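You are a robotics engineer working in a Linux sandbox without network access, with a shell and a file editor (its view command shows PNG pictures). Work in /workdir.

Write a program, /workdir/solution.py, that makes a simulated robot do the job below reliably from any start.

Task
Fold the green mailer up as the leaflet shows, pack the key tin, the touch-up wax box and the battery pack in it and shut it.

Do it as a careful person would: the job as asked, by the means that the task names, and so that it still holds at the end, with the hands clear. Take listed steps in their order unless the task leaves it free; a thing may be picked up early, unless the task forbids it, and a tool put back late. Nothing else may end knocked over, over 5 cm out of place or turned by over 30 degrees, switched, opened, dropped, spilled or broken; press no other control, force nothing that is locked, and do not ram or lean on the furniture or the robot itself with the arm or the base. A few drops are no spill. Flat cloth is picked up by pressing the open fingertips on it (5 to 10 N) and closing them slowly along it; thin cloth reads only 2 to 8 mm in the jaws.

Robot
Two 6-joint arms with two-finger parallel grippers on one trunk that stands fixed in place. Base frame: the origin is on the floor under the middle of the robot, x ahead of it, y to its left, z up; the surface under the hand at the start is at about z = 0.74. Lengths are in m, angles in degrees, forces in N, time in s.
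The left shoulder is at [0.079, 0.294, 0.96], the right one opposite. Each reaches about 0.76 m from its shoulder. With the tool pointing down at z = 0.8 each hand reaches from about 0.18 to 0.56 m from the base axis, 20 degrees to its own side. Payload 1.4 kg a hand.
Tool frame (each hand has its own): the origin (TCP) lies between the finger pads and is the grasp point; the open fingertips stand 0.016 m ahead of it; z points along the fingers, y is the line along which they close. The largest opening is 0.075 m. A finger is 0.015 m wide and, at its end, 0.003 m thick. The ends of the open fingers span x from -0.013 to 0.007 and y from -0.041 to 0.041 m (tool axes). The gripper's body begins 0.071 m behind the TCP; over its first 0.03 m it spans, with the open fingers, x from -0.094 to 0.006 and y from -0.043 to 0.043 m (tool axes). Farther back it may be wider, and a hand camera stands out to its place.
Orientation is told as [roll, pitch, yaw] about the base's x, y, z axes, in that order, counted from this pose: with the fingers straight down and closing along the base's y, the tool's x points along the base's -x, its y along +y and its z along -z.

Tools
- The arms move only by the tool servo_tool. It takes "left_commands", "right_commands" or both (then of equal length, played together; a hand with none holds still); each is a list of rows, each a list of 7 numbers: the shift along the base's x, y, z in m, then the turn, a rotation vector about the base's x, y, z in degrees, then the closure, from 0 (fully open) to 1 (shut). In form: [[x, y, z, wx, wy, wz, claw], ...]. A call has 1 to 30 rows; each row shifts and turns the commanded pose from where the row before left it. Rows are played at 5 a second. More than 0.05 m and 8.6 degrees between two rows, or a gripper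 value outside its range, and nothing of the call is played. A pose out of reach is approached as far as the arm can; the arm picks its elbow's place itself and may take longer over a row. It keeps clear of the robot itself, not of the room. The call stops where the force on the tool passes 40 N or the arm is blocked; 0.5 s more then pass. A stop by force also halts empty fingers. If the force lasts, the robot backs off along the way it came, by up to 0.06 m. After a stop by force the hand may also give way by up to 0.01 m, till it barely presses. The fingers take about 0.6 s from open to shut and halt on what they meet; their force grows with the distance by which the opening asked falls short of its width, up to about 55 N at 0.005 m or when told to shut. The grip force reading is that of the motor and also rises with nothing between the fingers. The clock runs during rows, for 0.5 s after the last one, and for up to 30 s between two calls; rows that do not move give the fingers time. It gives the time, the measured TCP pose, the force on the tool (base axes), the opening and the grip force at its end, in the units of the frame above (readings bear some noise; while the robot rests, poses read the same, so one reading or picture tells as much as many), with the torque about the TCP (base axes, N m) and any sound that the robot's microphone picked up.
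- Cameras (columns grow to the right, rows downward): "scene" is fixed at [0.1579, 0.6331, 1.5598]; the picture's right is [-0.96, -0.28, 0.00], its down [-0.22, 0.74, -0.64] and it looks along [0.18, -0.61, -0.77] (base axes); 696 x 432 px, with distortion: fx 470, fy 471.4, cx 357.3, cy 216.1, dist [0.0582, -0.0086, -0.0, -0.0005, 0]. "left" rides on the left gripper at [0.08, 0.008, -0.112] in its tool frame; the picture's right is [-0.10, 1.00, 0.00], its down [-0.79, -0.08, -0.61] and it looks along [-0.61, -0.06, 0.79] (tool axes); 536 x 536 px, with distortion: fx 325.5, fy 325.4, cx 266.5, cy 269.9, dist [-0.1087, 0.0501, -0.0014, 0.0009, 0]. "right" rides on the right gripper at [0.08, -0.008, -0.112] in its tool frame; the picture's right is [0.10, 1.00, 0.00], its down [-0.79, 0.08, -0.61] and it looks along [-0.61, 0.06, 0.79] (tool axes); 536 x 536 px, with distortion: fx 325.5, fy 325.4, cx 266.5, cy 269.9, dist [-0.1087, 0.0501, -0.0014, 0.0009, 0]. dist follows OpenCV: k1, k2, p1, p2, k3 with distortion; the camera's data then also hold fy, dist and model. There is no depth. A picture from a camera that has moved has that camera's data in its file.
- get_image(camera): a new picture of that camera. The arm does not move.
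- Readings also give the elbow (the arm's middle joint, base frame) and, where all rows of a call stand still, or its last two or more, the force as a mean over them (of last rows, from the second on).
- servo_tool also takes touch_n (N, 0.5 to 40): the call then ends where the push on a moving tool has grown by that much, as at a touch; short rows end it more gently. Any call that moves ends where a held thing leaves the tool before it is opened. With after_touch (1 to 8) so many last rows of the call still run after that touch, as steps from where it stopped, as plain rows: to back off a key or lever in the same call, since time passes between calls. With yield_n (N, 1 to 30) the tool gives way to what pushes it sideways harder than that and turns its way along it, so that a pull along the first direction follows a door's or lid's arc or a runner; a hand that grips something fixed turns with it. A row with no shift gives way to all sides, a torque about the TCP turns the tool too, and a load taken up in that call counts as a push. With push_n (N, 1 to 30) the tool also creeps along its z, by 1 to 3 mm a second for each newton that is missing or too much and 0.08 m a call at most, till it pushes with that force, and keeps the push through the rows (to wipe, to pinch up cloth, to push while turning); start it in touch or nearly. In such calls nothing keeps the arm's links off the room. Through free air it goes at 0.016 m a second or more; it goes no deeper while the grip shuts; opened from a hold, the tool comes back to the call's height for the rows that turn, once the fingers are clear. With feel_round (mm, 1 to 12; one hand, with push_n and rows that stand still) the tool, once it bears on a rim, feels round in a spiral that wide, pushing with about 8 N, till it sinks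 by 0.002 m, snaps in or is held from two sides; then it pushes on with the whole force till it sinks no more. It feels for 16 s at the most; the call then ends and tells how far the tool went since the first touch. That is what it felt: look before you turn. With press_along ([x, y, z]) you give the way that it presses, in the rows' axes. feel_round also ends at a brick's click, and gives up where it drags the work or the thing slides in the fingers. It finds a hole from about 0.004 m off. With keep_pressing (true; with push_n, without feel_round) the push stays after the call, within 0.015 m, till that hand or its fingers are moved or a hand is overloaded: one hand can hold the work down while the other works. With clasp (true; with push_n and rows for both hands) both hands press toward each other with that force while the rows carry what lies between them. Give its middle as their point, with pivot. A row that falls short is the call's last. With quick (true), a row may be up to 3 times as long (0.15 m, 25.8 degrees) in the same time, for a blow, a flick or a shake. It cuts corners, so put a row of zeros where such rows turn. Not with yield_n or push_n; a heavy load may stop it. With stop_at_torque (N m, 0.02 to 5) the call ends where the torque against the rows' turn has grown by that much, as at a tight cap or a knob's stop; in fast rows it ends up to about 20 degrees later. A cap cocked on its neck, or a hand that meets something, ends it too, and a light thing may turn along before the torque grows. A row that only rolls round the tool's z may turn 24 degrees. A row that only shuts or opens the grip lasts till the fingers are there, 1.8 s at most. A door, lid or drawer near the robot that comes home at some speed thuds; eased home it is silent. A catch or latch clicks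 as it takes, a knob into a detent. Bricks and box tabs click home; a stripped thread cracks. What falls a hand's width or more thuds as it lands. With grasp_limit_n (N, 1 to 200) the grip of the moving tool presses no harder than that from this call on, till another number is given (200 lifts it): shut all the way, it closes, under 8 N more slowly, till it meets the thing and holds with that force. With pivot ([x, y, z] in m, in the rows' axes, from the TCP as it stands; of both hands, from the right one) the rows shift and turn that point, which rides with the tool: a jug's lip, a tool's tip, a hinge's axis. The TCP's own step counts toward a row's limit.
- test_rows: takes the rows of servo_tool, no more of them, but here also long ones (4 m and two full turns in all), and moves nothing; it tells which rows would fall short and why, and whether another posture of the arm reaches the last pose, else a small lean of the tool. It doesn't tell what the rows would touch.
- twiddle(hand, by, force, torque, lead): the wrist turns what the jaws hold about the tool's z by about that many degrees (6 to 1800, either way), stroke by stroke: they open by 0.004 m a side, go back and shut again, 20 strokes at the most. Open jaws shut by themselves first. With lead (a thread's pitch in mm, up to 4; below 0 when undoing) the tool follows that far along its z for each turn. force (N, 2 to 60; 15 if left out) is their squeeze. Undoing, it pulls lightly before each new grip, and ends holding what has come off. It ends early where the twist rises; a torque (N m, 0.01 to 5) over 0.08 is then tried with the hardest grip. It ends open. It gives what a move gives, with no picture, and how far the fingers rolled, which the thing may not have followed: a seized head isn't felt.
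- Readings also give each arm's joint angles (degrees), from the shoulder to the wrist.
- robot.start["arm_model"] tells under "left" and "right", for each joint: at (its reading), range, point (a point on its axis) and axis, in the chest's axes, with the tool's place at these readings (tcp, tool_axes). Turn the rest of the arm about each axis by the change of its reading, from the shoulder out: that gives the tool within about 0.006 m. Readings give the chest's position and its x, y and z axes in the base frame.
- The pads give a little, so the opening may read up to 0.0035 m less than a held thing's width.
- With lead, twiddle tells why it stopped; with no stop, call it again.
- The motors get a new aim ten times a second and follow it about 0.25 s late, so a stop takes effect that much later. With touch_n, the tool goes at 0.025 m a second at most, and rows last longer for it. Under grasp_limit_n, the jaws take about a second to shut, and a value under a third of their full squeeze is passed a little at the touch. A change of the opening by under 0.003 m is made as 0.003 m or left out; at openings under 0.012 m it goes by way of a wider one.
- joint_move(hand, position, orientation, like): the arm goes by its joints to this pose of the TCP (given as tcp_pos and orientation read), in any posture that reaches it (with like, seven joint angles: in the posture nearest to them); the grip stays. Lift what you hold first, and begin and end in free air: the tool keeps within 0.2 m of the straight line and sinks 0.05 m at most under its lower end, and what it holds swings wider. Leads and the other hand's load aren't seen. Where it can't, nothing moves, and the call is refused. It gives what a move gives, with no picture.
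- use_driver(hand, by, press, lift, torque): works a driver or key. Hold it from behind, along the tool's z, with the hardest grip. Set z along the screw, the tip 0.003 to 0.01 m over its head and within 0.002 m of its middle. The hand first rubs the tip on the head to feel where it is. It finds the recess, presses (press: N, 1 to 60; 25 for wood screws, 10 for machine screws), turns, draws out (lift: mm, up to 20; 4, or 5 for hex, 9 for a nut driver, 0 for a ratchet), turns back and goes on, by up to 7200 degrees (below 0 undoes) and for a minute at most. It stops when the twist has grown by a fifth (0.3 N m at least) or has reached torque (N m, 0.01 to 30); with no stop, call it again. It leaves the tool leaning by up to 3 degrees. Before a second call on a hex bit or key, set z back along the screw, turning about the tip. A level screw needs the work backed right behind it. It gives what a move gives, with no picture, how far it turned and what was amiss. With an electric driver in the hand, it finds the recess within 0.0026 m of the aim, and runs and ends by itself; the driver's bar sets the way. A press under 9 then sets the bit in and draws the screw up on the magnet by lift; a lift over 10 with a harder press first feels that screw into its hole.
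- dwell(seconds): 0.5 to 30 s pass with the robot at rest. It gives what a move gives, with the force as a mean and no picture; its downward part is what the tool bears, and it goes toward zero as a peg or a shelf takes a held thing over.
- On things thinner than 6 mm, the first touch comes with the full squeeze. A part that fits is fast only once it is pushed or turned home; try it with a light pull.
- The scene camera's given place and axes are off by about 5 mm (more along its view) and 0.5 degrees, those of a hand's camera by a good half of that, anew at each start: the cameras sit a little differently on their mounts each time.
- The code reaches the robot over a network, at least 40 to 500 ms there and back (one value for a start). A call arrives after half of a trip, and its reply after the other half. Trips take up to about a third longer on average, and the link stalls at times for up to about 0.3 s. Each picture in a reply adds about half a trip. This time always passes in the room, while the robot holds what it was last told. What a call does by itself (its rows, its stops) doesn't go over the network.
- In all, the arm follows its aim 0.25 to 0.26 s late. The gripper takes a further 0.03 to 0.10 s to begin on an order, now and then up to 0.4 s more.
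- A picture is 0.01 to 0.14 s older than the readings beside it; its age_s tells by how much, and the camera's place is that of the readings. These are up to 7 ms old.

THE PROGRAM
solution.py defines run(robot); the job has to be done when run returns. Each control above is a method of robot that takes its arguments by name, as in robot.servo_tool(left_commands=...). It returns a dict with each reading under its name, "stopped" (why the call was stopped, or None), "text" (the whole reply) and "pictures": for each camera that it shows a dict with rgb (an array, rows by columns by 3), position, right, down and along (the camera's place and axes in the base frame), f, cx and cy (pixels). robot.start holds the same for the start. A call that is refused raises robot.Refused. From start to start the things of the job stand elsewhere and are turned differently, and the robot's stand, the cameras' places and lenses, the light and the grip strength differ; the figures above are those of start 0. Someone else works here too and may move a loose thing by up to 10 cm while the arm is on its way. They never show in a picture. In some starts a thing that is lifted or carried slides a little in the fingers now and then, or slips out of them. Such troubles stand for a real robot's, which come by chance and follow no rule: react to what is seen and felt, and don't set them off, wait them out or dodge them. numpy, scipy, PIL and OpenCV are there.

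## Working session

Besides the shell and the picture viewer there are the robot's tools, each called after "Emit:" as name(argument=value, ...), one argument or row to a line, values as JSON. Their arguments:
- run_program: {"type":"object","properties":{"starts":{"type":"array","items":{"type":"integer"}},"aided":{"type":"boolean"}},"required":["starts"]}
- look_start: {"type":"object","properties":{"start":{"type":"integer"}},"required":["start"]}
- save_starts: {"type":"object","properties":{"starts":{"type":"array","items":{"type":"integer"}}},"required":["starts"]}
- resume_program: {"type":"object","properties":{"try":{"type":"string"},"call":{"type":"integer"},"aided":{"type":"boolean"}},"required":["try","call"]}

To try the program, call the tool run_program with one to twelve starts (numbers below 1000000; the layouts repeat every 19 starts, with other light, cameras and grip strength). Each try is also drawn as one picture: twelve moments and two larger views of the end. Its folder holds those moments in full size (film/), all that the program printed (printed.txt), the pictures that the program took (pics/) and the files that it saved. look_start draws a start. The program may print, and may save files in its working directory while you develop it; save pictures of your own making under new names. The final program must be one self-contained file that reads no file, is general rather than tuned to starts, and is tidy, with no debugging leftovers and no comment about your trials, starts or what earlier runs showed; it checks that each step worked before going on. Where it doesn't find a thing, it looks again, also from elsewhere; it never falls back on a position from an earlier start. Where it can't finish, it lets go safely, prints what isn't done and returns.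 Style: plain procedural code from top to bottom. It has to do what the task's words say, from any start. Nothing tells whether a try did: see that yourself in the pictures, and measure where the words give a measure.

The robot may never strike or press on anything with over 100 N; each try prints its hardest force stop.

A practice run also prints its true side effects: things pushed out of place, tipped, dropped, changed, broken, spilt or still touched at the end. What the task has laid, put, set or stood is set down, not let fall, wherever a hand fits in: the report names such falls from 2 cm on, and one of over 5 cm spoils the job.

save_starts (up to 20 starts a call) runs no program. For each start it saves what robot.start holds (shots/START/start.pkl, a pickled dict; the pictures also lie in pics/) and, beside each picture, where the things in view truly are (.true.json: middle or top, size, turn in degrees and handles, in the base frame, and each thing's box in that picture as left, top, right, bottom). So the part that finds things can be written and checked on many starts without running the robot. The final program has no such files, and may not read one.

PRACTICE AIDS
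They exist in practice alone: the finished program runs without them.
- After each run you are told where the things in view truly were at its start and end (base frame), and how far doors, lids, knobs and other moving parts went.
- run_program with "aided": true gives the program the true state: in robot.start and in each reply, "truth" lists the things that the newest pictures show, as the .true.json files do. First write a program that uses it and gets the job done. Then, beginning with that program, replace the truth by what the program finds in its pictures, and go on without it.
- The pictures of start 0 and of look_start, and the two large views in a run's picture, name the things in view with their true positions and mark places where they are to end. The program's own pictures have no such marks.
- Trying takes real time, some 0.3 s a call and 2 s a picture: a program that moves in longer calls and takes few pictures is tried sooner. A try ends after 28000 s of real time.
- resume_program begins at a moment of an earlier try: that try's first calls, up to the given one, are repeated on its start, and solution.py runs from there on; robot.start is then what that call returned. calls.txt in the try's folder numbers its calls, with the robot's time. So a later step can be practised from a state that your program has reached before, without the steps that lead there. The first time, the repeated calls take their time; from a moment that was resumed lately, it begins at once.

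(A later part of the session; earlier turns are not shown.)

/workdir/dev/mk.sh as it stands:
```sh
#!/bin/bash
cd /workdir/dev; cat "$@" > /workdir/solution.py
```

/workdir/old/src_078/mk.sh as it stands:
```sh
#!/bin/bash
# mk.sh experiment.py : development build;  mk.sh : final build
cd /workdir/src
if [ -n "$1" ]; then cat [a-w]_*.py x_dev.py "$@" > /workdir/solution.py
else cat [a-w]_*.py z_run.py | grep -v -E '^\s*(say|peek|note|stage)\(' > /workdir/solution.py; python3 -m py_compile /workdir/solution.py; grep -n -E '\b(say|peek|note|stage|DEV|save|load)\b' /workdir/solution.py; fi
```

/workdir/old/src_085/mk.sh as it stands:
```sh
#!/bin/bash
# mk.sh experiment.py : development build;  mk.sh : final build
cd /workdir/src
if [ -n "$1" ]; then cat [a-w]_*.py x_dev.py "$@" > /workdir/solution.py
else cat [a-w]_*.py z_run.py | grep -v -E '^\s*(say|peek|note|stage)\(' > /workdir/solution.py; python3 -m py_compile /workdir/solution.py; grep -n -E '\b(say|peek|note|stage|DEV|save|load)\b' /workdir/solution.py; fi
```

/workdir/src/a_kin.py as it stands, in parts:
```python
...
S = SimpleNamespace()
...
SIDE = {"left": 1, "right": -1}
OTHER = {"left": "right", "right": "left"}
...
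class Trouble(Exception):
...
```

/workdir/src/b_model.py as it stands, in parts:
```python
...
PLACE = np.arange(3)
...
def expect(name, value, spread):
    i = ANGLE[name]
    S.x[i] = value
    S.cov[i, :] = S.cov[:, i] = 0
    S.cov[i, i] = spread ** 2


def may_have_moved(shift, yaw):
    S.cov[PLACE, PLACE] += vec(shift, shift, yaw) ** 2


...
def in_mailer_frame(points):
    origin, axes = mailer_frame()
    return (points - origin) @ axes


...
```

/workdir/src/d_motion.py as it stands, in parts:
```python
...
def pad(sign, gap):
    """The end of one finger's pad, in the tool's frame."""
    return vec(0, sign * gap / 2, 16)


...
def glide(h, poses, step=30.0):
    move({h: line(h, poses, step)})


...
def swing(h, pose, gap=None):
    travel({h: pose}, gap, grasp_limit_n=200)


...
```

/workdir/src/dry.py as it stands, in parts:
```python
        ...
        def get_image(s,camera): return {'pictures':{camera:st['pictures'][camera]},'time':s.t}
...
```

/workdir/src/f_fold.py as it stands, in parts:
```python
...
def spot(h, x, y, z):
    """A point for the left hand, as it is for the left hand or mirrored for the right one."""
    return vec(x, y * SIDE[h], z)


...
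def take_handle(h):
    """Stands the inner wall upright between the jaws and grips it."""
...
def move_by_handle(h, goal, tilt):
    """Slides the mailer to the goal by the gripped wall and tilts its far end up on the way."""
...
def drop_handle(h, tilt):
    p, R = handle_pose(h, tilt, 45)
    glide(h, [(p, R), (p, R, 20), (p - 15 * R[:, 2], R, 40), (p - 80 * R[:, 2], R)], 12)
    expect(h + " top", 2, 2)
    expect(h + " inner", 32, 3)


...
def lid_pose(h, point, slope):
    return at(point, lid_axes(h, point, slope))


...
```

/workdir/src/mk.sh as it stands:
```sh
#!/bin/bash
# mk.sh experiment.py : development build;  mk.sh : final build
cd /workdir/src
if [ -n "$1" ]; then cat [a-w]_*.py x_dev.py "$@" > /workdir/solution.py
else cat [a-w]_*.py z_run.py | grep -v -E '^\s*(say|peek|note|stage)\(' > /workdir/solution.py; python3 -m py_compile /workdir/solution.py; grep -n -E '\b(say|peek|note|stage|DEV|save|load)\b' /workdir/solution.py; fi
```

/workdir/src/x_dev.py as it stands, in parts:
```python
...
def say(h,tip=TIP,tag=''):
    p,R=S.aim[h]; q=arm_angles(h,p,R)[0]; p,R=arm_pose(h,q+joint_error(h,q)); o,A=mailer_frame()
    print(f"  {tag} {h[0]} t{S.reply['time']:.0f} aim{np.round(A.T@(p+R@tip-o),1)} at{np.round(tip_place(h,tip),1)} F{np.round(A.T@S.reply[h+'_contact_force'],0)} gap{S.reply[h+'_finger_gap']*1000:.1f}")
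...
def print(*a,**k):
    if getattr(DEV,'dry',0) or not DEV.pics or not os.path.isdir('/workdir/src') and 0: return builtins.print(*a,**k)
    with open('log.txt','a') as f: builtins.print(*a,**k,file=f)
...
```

```bash
cd /workdir; cp solution.py old/solution_086.py; cp -r src old/src_086; ls runs/086_start224 runs/086_start224/film; ls runs/086_start224/pics | tail -50 | tr '\n' ' '; cat dev/ov.py
```

```text
runs/086_start224:
calls.txt
film
film.png
pics
printed.txt
solution.py

runs/086_start224/film:
00_0s.png
01_35s.png
02_54s.png
03_94s.png
04_138s.png
05_198s.png
06_246s.png
07_341s.png
08_470s.png
09_612s.png
10_680s.png
11_771s.png
405_left.json 405_left.png 406_right.json 406_right.png 408_left.json 408_left.png 409_right.json 409_right.png 411_right.json 411_right.png 416_left.json 416_left.png 423_right.json 423_right.png 432_left.json 432_left.png 433_right.json 433_right.png 435_left.json 435_left.png 436_right.json 436_right.png 439_left.json 439_left.png 445_left.json 445_left.png 446_right.json 446_right.png 450_right.json 450_right.png 459_left.json 459_left.png 471_left.json 471_left.png 472_right.json 472_right.png 474_left.json 474_left.png 475_right.json 475_right.png 479_left.json 479_left.png 484_left.json 484_left.png 485_right.json 485_right.png 487_left.json 487_left.png 488_right.json 488_right.png import sys,cv2,numpy as np,glob
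run=sorted(glob.glob(f'/workdir/runs/{sys.argv[1]}*'))[0]; ims=[]
H=int(sys.argv[3]) if len(sys.argv)>3 else 400
for k in sys.argv[2].split(','):
    if k[0]=='p':
        f=sorted(glob.glob(f'{run}/pics/*{int(k[1:]):03d}_*.png'))[0]; im=cv2.imread(f); im=(255*(im/255)**.75).astype(np.uint8)
        if 'scene' not in f: im=im[::-1,::-1][100:].copy()
    elif k[0]=='f': im=cv2.imread(sorted(glob.glob(f'{run}/film/*'))[int(k[1:])])
    else: im=cv2.imread(f'{run}/o{int(k):03d}.jpg')
    im=cv2.resize(im,(int(im.shape[1]*H/im.shape[0]),H),interpolation=cv2.INTER_AREA); cv2.putText(im,k,(4,16),0,.55,(0,255,255),2); ims.append(im)
C=int(sys.argv[4]) if len(sys.argv)>4 else 3
rows=[np.hstack(ims[i:i+C]) for i in range(0,len(ims),C)]; W=max(r.shape[1] for r in rows)
cv2.imwrite('/workdir/v/a.png',np.vstack([np.pad(r,((0,0),(0,W-r.shape[1]),(0,0))) for r in rows]))
```

View /workdir/runs/086_start226/film.png

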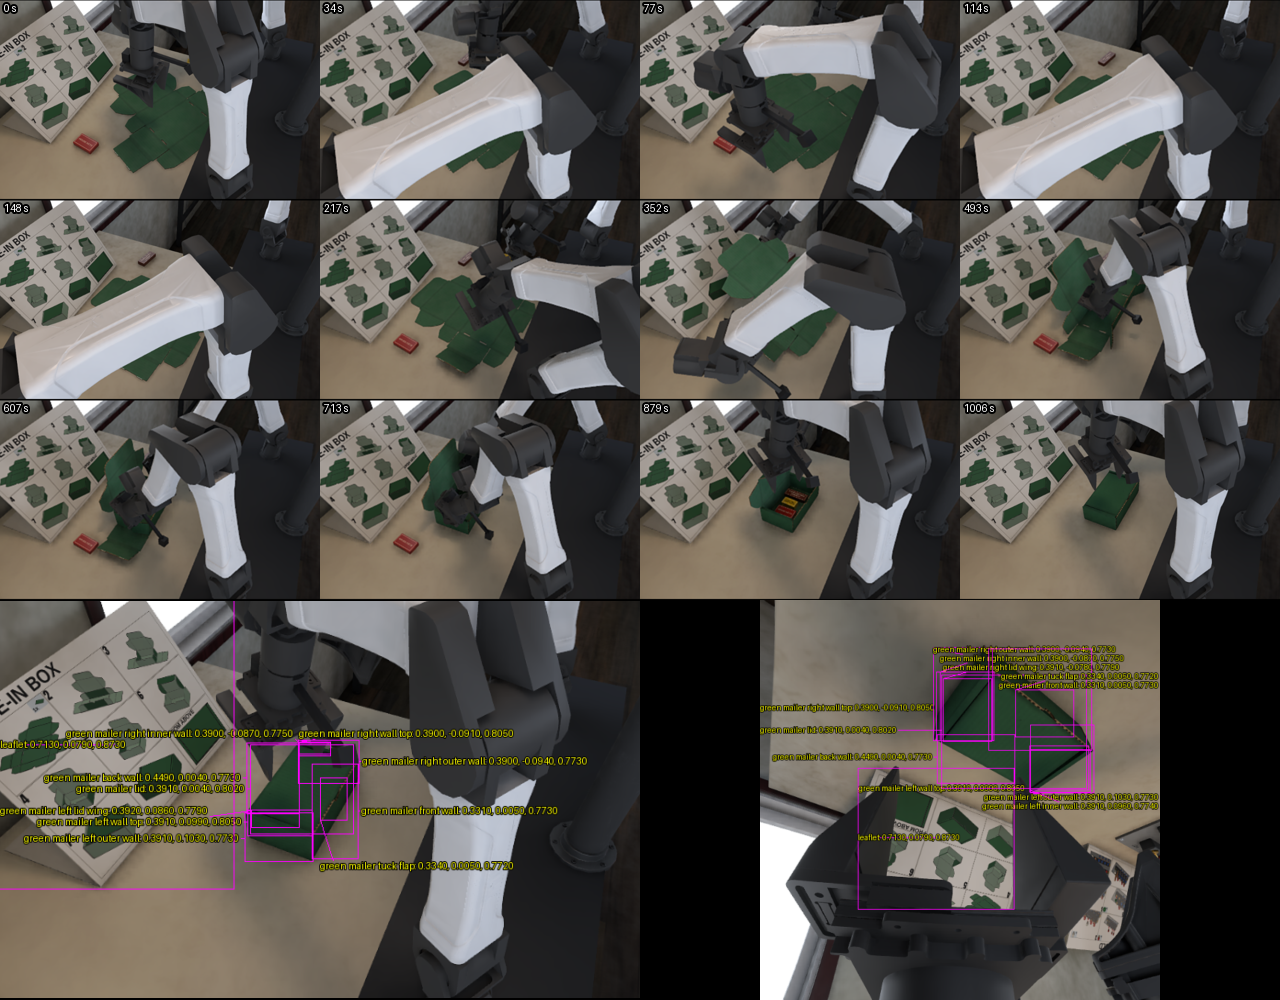

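```bash
cd /workdir; cat > dev/inbox.py <<'E'
import sys,glob,cv2,numpy as np,os,re
ims=[]
for run in sorted(glob.glob(f'/workdir/runs/{sys.argv[1]}*')):
    fs=sorted(glob.glob(run+'/pics/*.png'),key=lambda f:int(os.path.basename(f).split('_')[0]))
    hand=[f for f in fs if 'scene' not in f]
    best=None
    for f in hand[-34:]:
        im=cv2.imread(f).astype(int); b,g,r=im[...,0],im[...,1],im[...,2]
        red=((r>g*1.7)&(r>b*1.7)&(r>40)).sum(); yel=((r>b*2.2)&(g>b*1.9)&(r>=g)&(r>40)).sum()
        s=min(red,yel*2)
        if best is None or s>best[0]: best=(s,f)
    a=cv2.imread(best[1]); a=(255*(a/255)**.65).astype(np.uint8)[::-1,::-1][150:].copy()
    e=cv2.imread(sorted(glob.glob(run+'/film/*'))[-1]); e=(255*(e/255)**.8).astype(np.uint8)
    a=cv2.resize(a,(278,200),interpolation=cv2.INTER_AREA); e=cv2.resize(e,(322,200),interpolation=cv2.INTER_AREA)
    cv2.putText(a,run[-3:]+' '+os.path.basename(best[1])[:-4],(4,16),0,.5,(0,255,255),1); ims.append(np.hstack([a,e]))
while len(ims)%3: ims.append(ims[0]*0)
cv2.imwrite('/workdir/v/a.png',np.vstack([np.hstack(ims[i:i+3]) for i in range(0,len(ims),3)]))
E
python3 dev/inbox.py 086
```

```text
(no output)
```

View /workdir/v/a.png

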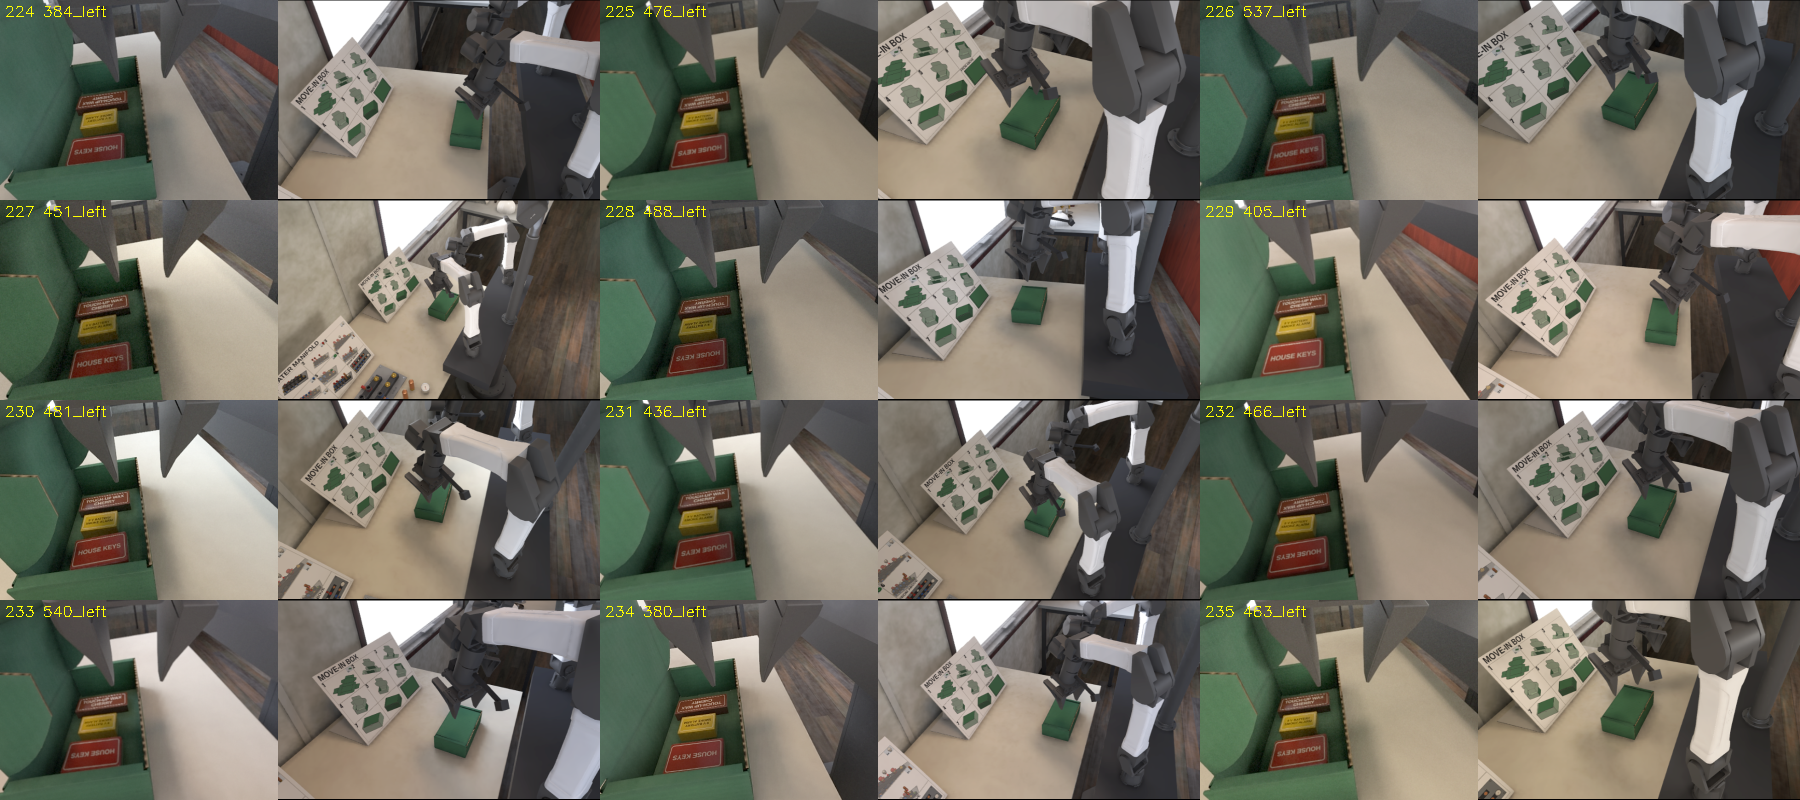

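```bash
cd /workdir; for s in 226 233; do echo == $s; ls runs/086_start$s/pics | grep png | sed 's/.png//' | tr '\n' ' ' | cut -c1-1300; echo; done; sed -n 130,215p runs/086_start226/calls.txt | cut -c1-110 | awk '{printf "%s | ", $0} END {print ""}' | cut -c1-4000
```

```text
== 226
000_left 000_right 000_scene 002_scene 004_left 005_right 008_left 009_right 012_left 015_left 017_left 020_left 022_left 024_left 029_right 031_right 033_right 036_right 039_right 041_right 044_scene 046_left 047_right 050_left 051_right 053_right 064_right 066_scene 068_left 069_right 072_left 073_right 076_left 080_right 087_left 088_right 091_scene 093_left 094_right 097_left 098_right 100_left 104_right 111_left 112_right 115_scene 117_left 118_right 121_left 122_right 125_left 130_right 138_left 139_right 141_left 142_right 146_right 150_left 159_left 160_right 162_left 163_right 165_left 177_left 182_left 183_right 185_left 186_right 188_left 199_left 204_left 205_right 207_left 208_right 210_left 221_left 232_left 234_left 250_left 251_right 253_left 254_right 256_right 260_left 267_left 268_right 270_left 271_right 275_left 281_left 282_right 284_left 287_right 293_right 300_left 301_right 303_left 304_right 306_right 309_left 314_left 321_left 322_right 324_left 325_right 327_left 330_right 352_left 353_right 355_left 356_right 359_left 366_left 367_right 369_right 372_left 377_left 384_left 385_right 387_left 388_right 390_right 396_left 413_left 414_right 416_left 417_right 420_left 427_left 430_left 436_left 440_right 447_right 449_right 455_right 460_right 467_right

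== 233
000_left 000_right 000_scene 002_scene 004_left 005_right 009_left 011_left 014_left 016_left 018_left 021_left 025_right 027_right 030_right 032_right 034_right 037_right 039_scene 041_left 042_right 045_left 055_left 057_right 067_right 070_scene 072_left 073_right 076_left 079_right 087_left 088_right 090_scene 092_left 093_right 097_left 102_right 110_left 111_right 114_left 115_right 118_right 123_left 131_left 132_right 134_left 135_right 138_left 149_left 154_left 155_right 157_left 158_right 161_scene 163_left 164_right 167_left 168_right 170_left 171_right 174_left 175_right 177_left 178_right 180_left 181_right 183_left 194_left 206_left 208_left 224_left 225_right 227_left 228_right 230_right 233_left 241_left 242_right 244_left 245_right 249_left 255_left 256_right 258_left 261_right 267_right 274_left 275_right 277_left 278_right 280_right 283_left 288_left 295_left 296_right 298_left 299_right 301_left 304_right 333_left 334_right 336_left 337_right 341_left 347_left 348_right 350_right 353_left 360_left 361_right 363_left 364_right 366_right 371_left 402_left 403_right 405_left 406_right 409_left 415_left 416_right 418_scene 420_left 421_right 424_left 431_left 433_left 439_left 443_right 451_right 453_right 459_right 463_right 470_right 472_right 479_right 482_lef

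130 214.8 s servo_tool | 131 217.0 s servo_tool | 132 217.2 s get_image | 133 217.6 s get_image | 134 219.2 s servo_tool | 135 219.4 s get_image | 136 219.8 s get_image | 137 223.1 s servo_tool | 138 223.4 s get_image | 139 225.0 s servo_tool | 140 227.3 s servo_tool | 141 228.2 s servo_tool | 142 234.0 s servo_tool | 143 237.3 s servo_tool | 144 240.9 s servo_tool | 145 245.4 s servo_tool | 146 248.7 s servo_tool | 147 251.9 s servo_tool | 148 252.2 s get_image | 149 255.3 s servo_tool | 150 258.5 s servo_tool | 151 262.7 s servo_tool | 152 262.9 s get_image | 153 263.3 s get_image | 154 264.9 s servo_tool | 155 265.1 s get_image | 156 265.4 s get_image | 157 274.1 s servo_tool | 158 274.3 s get_image | 159 276.2 s servo_tool | 160 277.8 s servo_tool | 161 283.5 s servo_tool | 162 286.9 s servo_tool | 163 290.5 s servo_tool | 164 295.0 s servo_tool | 165 298.3 s servo_tool | 166 301.5 s servo_tool | 167 301.7 s get_image | 168 305.7 s servo_tool | 169 308.9 s servo_tool | 170 313.2 s servo_tool | 171 313.4 s get_image | 172 313.9 s get_image | 173 315.5 s servo_tool | 174 315.7 s get_image | 175 316.1 s get_image | 176 327.3 s servo_tool | 177 327.6 s get_image | 178 329.3 s servo_tool | 179 330.8 s servo_tool | 180 336.5 s servo_tool | 181 339.9 s servo_tool | 182 343.8 s servo_tool | 183 348.2 s servo_tool | 184 351.5 s servo_tool | 185 354.9 s servo_tool | 186 355.1 s get_image | 187 358.4 s servo_tool | 188 363.4 s servo_tool | 189 367.8 s servo_tool | 190 369.7 s servo_tool | 191 370.9 s servo_tool | 192 373.6 s servo_tool | 193 377.2 s servo_tool | 194 379.9 s servo_tool | 195 381.8 s servo_tool | 196 382.0 s get_image | 197 385.9 s servo_tool | 198 386.1 s get_image | 199 387.8 s servo_tool | 200 389.3 s servo_tool | 201 395.0 s servo_tool | 202 397.1 s servo_tool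 | 203 403.8 s servo_tool | 204 405.5 s servo_tool | 205 409.0 s servo_tool | 206 411.4 s servo_tool | 207 415.2 s servo_tool | 208 416.1 s servo_tool | 209 419.1 s servo_tool | 210 422.4 s servo_tool | 211 425.3 s servo_tool | 212 425.5 s get_image | 213 425.9 s get_image | 214 427.4 s servo_tool | 215 427.7 s get_image | 
```

```bash
cd /workdir; python3 dev/ov.py 086_start226 p177,p182,p199,p204,p221,p232 330 3; cp v/a.png v/b.png; python3 dev/ov.py 086_start233 p149,p154,p161,p194 330 4; python3 - <<'E'
import cv2,numpy as np
a,b=cv2.imread('/workdir/v/b.png'),cv2.imread('/workdir/v/a.png'); W=max(a.shape[1],b.shape[1])
cv2.imwrite('/workdir/v/a.png',np.vstack([np.pad(r,((0,0),(0,W-r.shape[1]),(0,0))) for r in (a,b)]))
E
```

```text
(no output)
```

View /workdir/v/a.png

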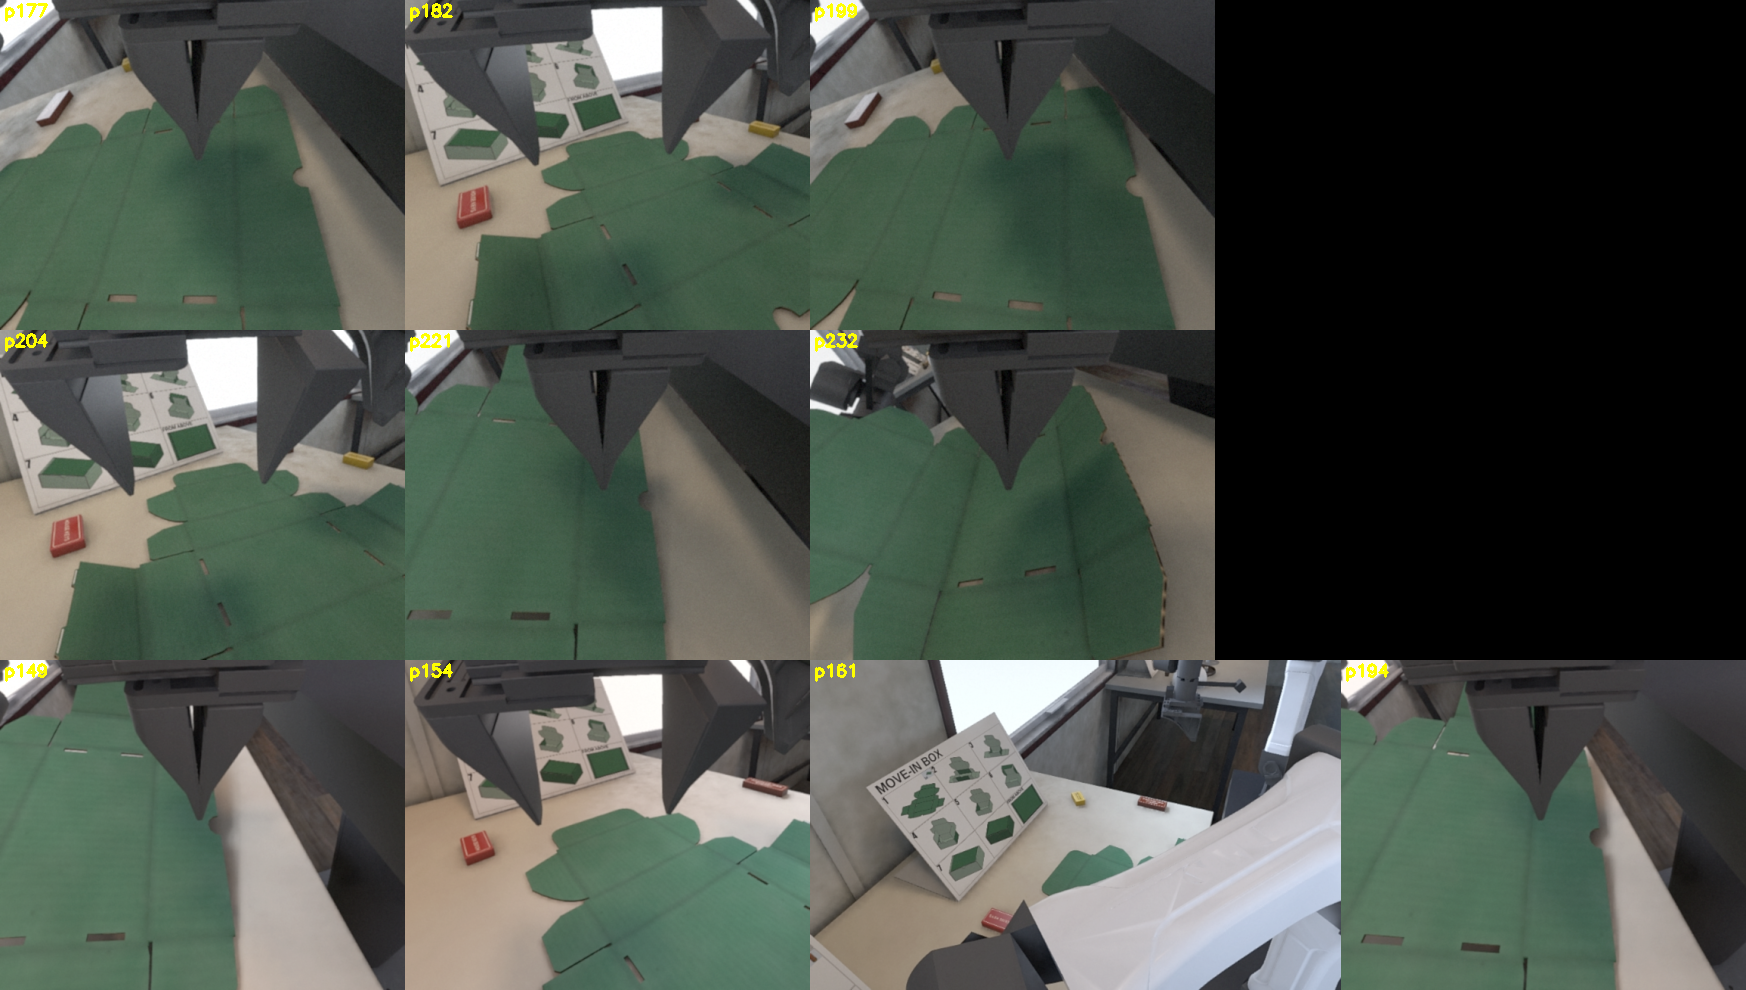

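```bash
cd /workdir/src; cat > e9.py <<'E'
_achieve=achieve
class Enough(Exception): pass
def achieve(aim,*a):
    _achieve(aim,*a)
    if aim=="raising the back wall": raise Enough()
_run=run
def run(robot):
    try: _run(robot)
    except Enough: print('ENOUGH')
_peek=peek
def peek(*cams,tag=''):
    _peek(*cams,tag=tag)
def tell(tag):
    r=S.robot.get_image(camera='scene'); T={t['name']:t for t in r.get('truth',[])}
    out=[]
    for n in ('','lid','right lid wing','left lid wing','tuck flap','right front ear','left front ear','right outer wall','left outer wall','left inner wall'):
        t=T.get(('green mailer '+n).strip())
        if t: out.append(f"{n or 'base'}{np.round(in_mailer_frame(np.array(t['centre'])*1000)).astype(int)}")
    print('  POS',tag,' '.join(out), 'grip',S.reply['left_grasp_force'],S.reply['left_finger_gap'])
def prop_lid(h, goal):
    o = OTHER[h]
    take_handle(h)
    tell('taken'); say(h)
    move_by_handle(h, goal, 39)
    say(h); peek(h); tell('tilted')
    if S.reply[h + "_finger_gap"] < 0.001:
        raise Trouble("the side wall is not held")
    swing(o, lid_pose(o, spot(o, 140, 182, 100), 90), 0)
    say(o); peek(o); tell('beside')
    glide(o, [lid_pose(o, spot(o, x, y, z), 28) for x, y, z in ((142, 175, 72), (148, 68, 72))], 15)
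    say(o); peek(o); tell('under')
    glide(o, [lid_pose(o, spot(o, x, y, z), 28) for x, y, z in ((135, 68, 115), (128, 68, 140))], 15)
    say(o); peek('scene'); tell('up')
    drop_handle(h, 32)
    tell('dropped')
    S.x[PLACE] += -28, 0, -6 * SIDE[h]
    expect("base", 25, 2.5)
    may_have_moved(15, 4)
E
./mk.sh z_run.py e9.py
```

```text
(no output)
```

Emit:
run_program(
  starts=[226,233,159],
  aided=true,
)

```text
start 226: the program ran to its end; ended at 326 s after 196 calls; force stops 1, the hardest at 40 N; side effects: none; picture: runs/087_start226/film.png
truly, at the start (base frame, m): green mailer middle [0.275, 0.04, 0.741], turned -116.0 degrees; key tin middle [0.507, 0.244, 0.748], turned 173.0 degrees; green mailer inside top [0.279, 0.039, 0.743], turned -116.0 degrees; touch-up wax box middle [0.524, -0.217, 0.748], turned -100.0 degrees; battery pack middle [0.334, -0.269, 0.749], turned -168.0 degrees; green mailer left outer wall middle [0.332, 0.157, 0.741], turned to -0.0 degrees (shut 90.0, open 0.0); green mailer left wall top middle [0.347, 0.189, 0.741], turned to 0.0 degrees (shut 90.0, open 0.0); green mailer left front ear middle [0.248, 0.188, 0.741], turned to -0.0 degrees (shut 90.0, open 0.0); green mailer right back ear middle [0.303, -0.108, 0.741], turned to 0.0 degrees (shut 90.0, open 0.0); green mailer left back ear middle [0.408, 0.111, 0.741], turned to 0.0 degrees (shut 90.0, open 0.0); green mailer left inner wall middle [0.362, 0.22, 0.741], turned to 0.0 degrees (shut 90.0, open 0.0); green mailer right lid wing middle [0.39, -0.137, 0.741], turned to 0.0 degrees (shut 90.0, open 0.0); green mailer front wall middle [0.194, 0.08, 0.741], turned to 0.0 degrees (shut 90.0, open 0.0); green mailer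 back wall middle [0.357, 0.001, 0.741], turned to -0.0 degrees (shut 90.0, open 0.0); green mailer right outer wall middle [0.219, -0.077, 0.741], turned to -0.0 degrees (shut 90.0, open 0.0); green mailer right wall top middle [0.204, -0.108, 0.741], turned to 0.0 degrees (shut 90.0, open 0.0)
truly, at the end (base frame, m): green mailer middle [0.395, 0.028, 0.741], turned -87.0 degrees; key tin middle [0.507, 0.244, 0.748], turned 173.0 degrees; green mailer inside top [0.399, 0.029, 0.743], turned -87.0 degrees; touch-up wax box middle [0.524, -0.217, 0.748], turned -100.0 degrees; battery pack middle [0.363, -0.29, 0.749], turned 179.0 degrees; green mailer left lid wing middle [0.485, 0.144, 0.857], turned to 0.3 degrees (shut 90.0, open 0.0); green mailer right lid wing middle [0.497, -0.076, 0.857], turned to 1.3 degrees (shut 90.0, open 0.0); green mailer tuck flap middle [0.517, 0.035, 0.937], turned to -0.8 degrees (shut 90.0, open 0.0); green mailer lid middle [0.491, 0.034, 0.856], turned to 1.0 degrees (shut 90.0, open 0.0); green mailer left front ear middle [0.304, 0.145, 0.757], turned to 1.1 degrees (shut 90.0, open 0.0); green mailer left inner wall middle [0.384, 0.223, 0.758], turned to 30.2 degrees (shut 90.0, open 0.0); green mailer right front ear middle [0.317, -0.097, 0.757], turned to 0.0 degrees (shut 90.0, open 0.0); green mailer left back ear middle [0.458, 0.153, 0.77], turned to -2.7 degrees (shut 90.0, open 0.0); green mailer left outer wall middle [0.388, 0.158, 0.742], turned to 0.2 degrees (shut 90.0, open 0.0); green mailer left wall top middle [0.386, 0.193, 0.742], turned to 1.2 degrees (shut 90.0, open 0.0); green mailer right back ear middle [0.472, -0.089, 0.77], turned to -2.6 degrees (shut 90.0, open 0.0)
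truly, parts that move: green mailer left outer wall turns from 90 (shut) to 0 (open) degrees: -0 at the start, -0.1 to 7.5 on the way, 0.2 at the end; green mailer left wall top turns from 90 (shut) to 0 (open) degrees: 0 at the start, -0.2 to 8.4 on the way, 1.2 at the end; green mailer left front ear turns from 90 (shut) to 0 (open) degrees: -0 at the start, -0 to 6.5 on the way, 1.1 at the end; green mailer right back ear turns from 90 (shut) to 0 (open) degrees: 0 at the start, -14.1 to 0.1 on the way, -2.6 at the end; green mailer left back ear turns from 90 (shut) to 0 (open) degrees: 0 at the start, -14.1 to 0.5 on the way, -2.7 at the end; green mailer left inner wall turns from 90 (shut) to 0 (open) degrees: 0 at the start, 0 to 62.4 on the way, 30.2 at the end; green mailer right lid wing turns from 90 (shut) to 0 (open) degrees: 0 at the start, -0.1 to 10.5 on the way, 1.3 at the end; green mailer front wall turns from 90 (shut) to 0 (open) degrees: 0 at the start, 0 to 81.8 on the way, 30.4 at the end

start 233: the program ran to its end; ended at 258 s after 177 calls; force stops 1, the hardest at 42 N; side effects: none; picture: runs/087_start233/film.png
truly, at the start (base frame, m): green mailer middle [0.338, -0.061, 0.741], turned -76.0 degrees; key tin middle [0.561, 0.175, 0.748], turned -81.0 degrees; green mailer inside top [0.342, -0.06, 0.743], turned -76.0 degrees; touch-up wax box middle [0.254, -0.253, 0.748], turned 150.0 degrees; battery pack middle [0.581, -0.269, 0.749], turned -49.0 degrees; green mailer left outer wall middle [0.306, 0.065, 0.741], turned to -0.0 degrees (shut 90.0, open 0.0); green mailer left front ear middle [0.221, 0.035, 0.741], turned to -0.0 degrees (shut 90.0, open 0.0); green mailer left wall top middle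 [0.297, 0.099, 0.741], turned to 0.0 degrees (shut 90.0, open 0.0); green mailer left inner wall middle [0.289, 0.132, 0.741], turned to 0.0 degrees (shut 90.0, open 0.0); green mailer front wall middle [0.25, -0.083, 0.741], turned to 0.0 degrees (shut 90.0, open 0.0); green mailer left back ear middle [0.394, 0.079, 0.741], turned to 0.0 degrees (shut 90.0, open 0.0); green mailer right front ear middle [0.281, -0.2, 0.741], turned to -0.0 degrees (shut 90.0, open 0.0); green mailer right wall top middle [0.378, -0.221, 0.741], turned to 0.0 degrees (shut 90.0, open 0.0); green mailer right outer wall middle [0.37, -0.187, 0.741], turned to -0.0 degrees (shut 90.0, open 0.0); green mailer right inner wall middle [0.387, -0.254, 0.741], turned to 0.0 degrees (shut 90.0, open 0.0); green mailer back wall middle [0.426, -0.038, 0.741], turned to -0.0 degrees (shut 90.0, open 0.0)
truly, at the end (base frame, m): green mailer middle [0.391, 0.0, 0.742], turned -86.0 degrees; key tin middle [0.556, 0.214, 0.748], turned -1.0 degrees; green mailer inside top [0.395, 0.0, 0.743], turned -86.0 degrees; touch-up wax box middle [0.364, -0.332, 0.748], turned 180.0 degrees; battery pack middle [0.581, -0.269, 0.749], turned -49.0 degrees; green mailer left lid wing middle [0.482, 0.117, 0.856], turned to 0.0 degrees (shut 90.0, open 0.0); green mailer right lid wing middle [0.496, -0.104, 0.856], turned to 1.4 degrees (shut 90.0, open 0.0); green mailer tuck flap middle [0.515, 0.008, 0.936], turned to -0.1 degrees (shut 90.0, open 0.0); green mailer lid middle [0.489, 0.006, 0.856], turned to 1.0 degrees (shut 90.0, open 0.0); green mailer right front ear middle [0.315, -0.127, 0.758], turned to 0.6 degrees (shut 90.0, open 0.0); green mailer left inner wall middle [0.378, 0.194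, 0.758], turned to 30.5 degrees (shut 90.0, open 0.0); green mailer left front ear middle [0.299, 0.115, 0.758], turned to 1.1 degrees (shut 90.0, open 0.0); green mailer left back ear middle [0.453, 0.125, 0.77], turned to -3.2 degrees (shut 90.0, open 0.0); green mailer left wall top middle [0.38, 0.164, 0.742], turned to 0.9 degrees (shut 90.0, open 0.0); green mailer left outer wall middle [0.382, 0.13, 0.742], turned to -0.0 degrees (shut 90.0, open 0.0); green mailer right back ear middle [0.469, -0.116, 0.769], turned to -3.2 degrees (shut 90.0, open 0.0)
truly, parts that move: green mailer left outer wall turns from 90 (shut) to 0 (open) degrees: -0 at the start, -0.1 to 7.3 on the way, -0 at the end; green mailer left front ear turns from 90 (shut) to 0 (open) degrees: -0 at the start, -0 to 1.4 on the way, 1.1 at the end; green mailer left wall top turns from 90 (shut) to 0 (open) degrees: 0 at the start, -1.3 to 7.9 on the way, 0.9 at the end; green mailer left inner wall turns from 90 (shut) to 0 (open) degrees: 0 at the start, 0 to 66.4 on the way, 30.5 at the end; green mailer front wall turns from 90 (shut) to 0 (open) degrees: 0 at the start, 0 to 81.6 on the way, 33.1 at the end; green mailer left back ear turns from 90 (shut) to 0 (open) degrees: 0 at the start, -16 to 0 on the way, -3.2 at the end; green mailer right front ear turns from 90 (shut) to 0 (open) degrees: -0 at the start, -0 to 0.6 on the way, 0.6 at the end; green mailer right wall top turns from 90 (shut) to 0 (open) degrees: 0 at the start, 0 to 8.4 on the way, 0.7 at the end

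start 159: the program ran to its end; ended at 300 s after 190 calls; force stops 1, the hardest at 42 N; side effects: none; picture: runs/087_start159/film.png
truly, at the start (base frame, m): green mailer middle [0.284, -0.075, 0.741], turned -84.0 degrees; key tin middle [0.444, 0.263, 0.748], turned -27.0 degrees; green mailer inside top [0.288, -0.075, 0.743], turned -84.0 degrees; touch-up wax box middle [0.458, -0.329, 0.748], turned -148.0 degrees; battery pack middle [0.281, -0.386, 0.749], turned 176.0 degrees; green mailer left outer wall middle [0.27, 0.054, 0.741], turned to -0.0 degrees (shut 90.0, open 0.0); green mailer left wall top middle [0.267, 0.089, 0.741], turned to 0.0 degrees (shut 90.0, open 0.0); green mailer left front ear middle [0.183, 0.036, 0.741], turned to -0.0 degrees (shut 90.0, open 0.0); green mailer left back ear middle [0.36, 0.055, 0.741], turned to 0.0 degrees (shut 90.0, open 0.0); green mailer right inner wall middle [0.305, -0.273, 0.741], turned to 0.0 degrees (shut 90.0, open 0.0); green mailer right wall top middle [0.301, -0.239, 0.741], turned to 0.0 degrees (shut 90.0, open 0.0); green mailer left inner wall middle [0.263, 0.123, 0.741], turned to 0.0 degrees (shut 90.0, open 0.0); green mailer front wall middle [0.194, -0.085, 0.741], turned to 0.0 degrees (shut 90.0, open 0.0); green mailer back wall middle [0.374, -0.066, 0.741], turned to -0.0 degrees (shut 90.0, open 0.0); green mailer right outer wall middle [0.297, -0.205, 0.741], turned to -0.0 degrees (shut 90.0, open 0.0); green mailer right front ear middle [0.208, -0.205, 0.741], turned to -0.0 degrees (shut 90.0, open 0.0)
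truly, at the end (base frame, m): green mailer middle [0.385, -0.006, 0.742], turned -87.0 degrees; key tin middle [0.49, 0.292, 0.748], turned -1.0 degrees; green mailer inside top [0.389, -0.006, 0.743], turned -87.0 degrees; touch-up wax box middle [0.458, -0.329, 0.748], turned -148.0 degrees; battery pack middle [0.281, -0.386, 0.749], turned 176.0 degrees; green mailer left lid wing middle [0.475, 0.11, 0.857], turned to 0.2 degrees (shut 90.0, open 0.0); green mailer right lid wing middle [0.487, -0.11, 0.857], turned to 1.4 degrees (shut 90.0, open 0.0); green mailer tuck flap middle [0.507, 0.001, 0.937], turned to -0.0 degrees (shut 90.0, open 0.0); green mailer lid middle [0.481, 0.0, 0.856], turned to 1.1 degrees (shut 90.0, open 0.0); green mailer left inner wall middle [0.373, 0.188, 0.758], turned to 30.8 degrees (shut 90.0, open 0.0); green mailer left front ear middle [0.294, 0.11, 0.758], turned to 1.1 degrees (shut 90.0, open 0.0); green mailer right front ear middle [0.308, -0.132, 0.758], turned to 0.6 degrees (shut 90.0, open 0.0); green mailer left back ear middle [0.447, 0.119, 0.77], turned to -2.3 degrees (shut 90.0, open 0.0); green mailer left wall top middle [0.375, 0.159, 0.742], turned to 0.4 degrees (shut 90.0, open 0.0); green mailer left outer wall middle [0.377, 0.124, 0.742], turned to -0.0 degrees (shut 90.0, open 0.0); green mailer front wall middle [0.299, -0.011, 0.758], turned to 32.7 degrees (shut 90.0, open 0.0)
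truly, parts that move: green mailer left outer wall turns from 90 (shut) to 0 (open) degrees: -0 at the start, -0.1 to 7.7 on the way, -0 at the end; green mailer left wall top turns from 90 (shut) to 0 (open) degrees: 0 at the start, -1.3 to 8.1 on the way, 0.4 at the end; green mailer left front ear turns from 90 (shut) to 0 (open) degrees: -0 at the start, -0 to 1.4 on the way, 1.1 at the end; green mailer left back ear turns from 90 (shut) to 0 (open) degrees: 0 at the start, -14.8 to 0.4 on the way, -2.3 at the end; green mailer right inner wall turns from 90 (shut) to 0 (open) degrees: 0 at the start, 0 to 62.8 on the way, 27.4 at the end; green mailer right wall top turns from 90 (shut) to 0 (open) degrees: 0 at the start, 0 to 6.8 on the way, 0.7 at the end; green mailer left inner wall turns from 90 (shut) to 0 (open) degrees: 0 at the start, 0 to 64.4 on the way, 30.8 at the end; green mailer front wall turns from 90 (shut) to 0 (open) degrees: 0 at the start, 0 to 81.1 on the way, 32.7 at the end
```

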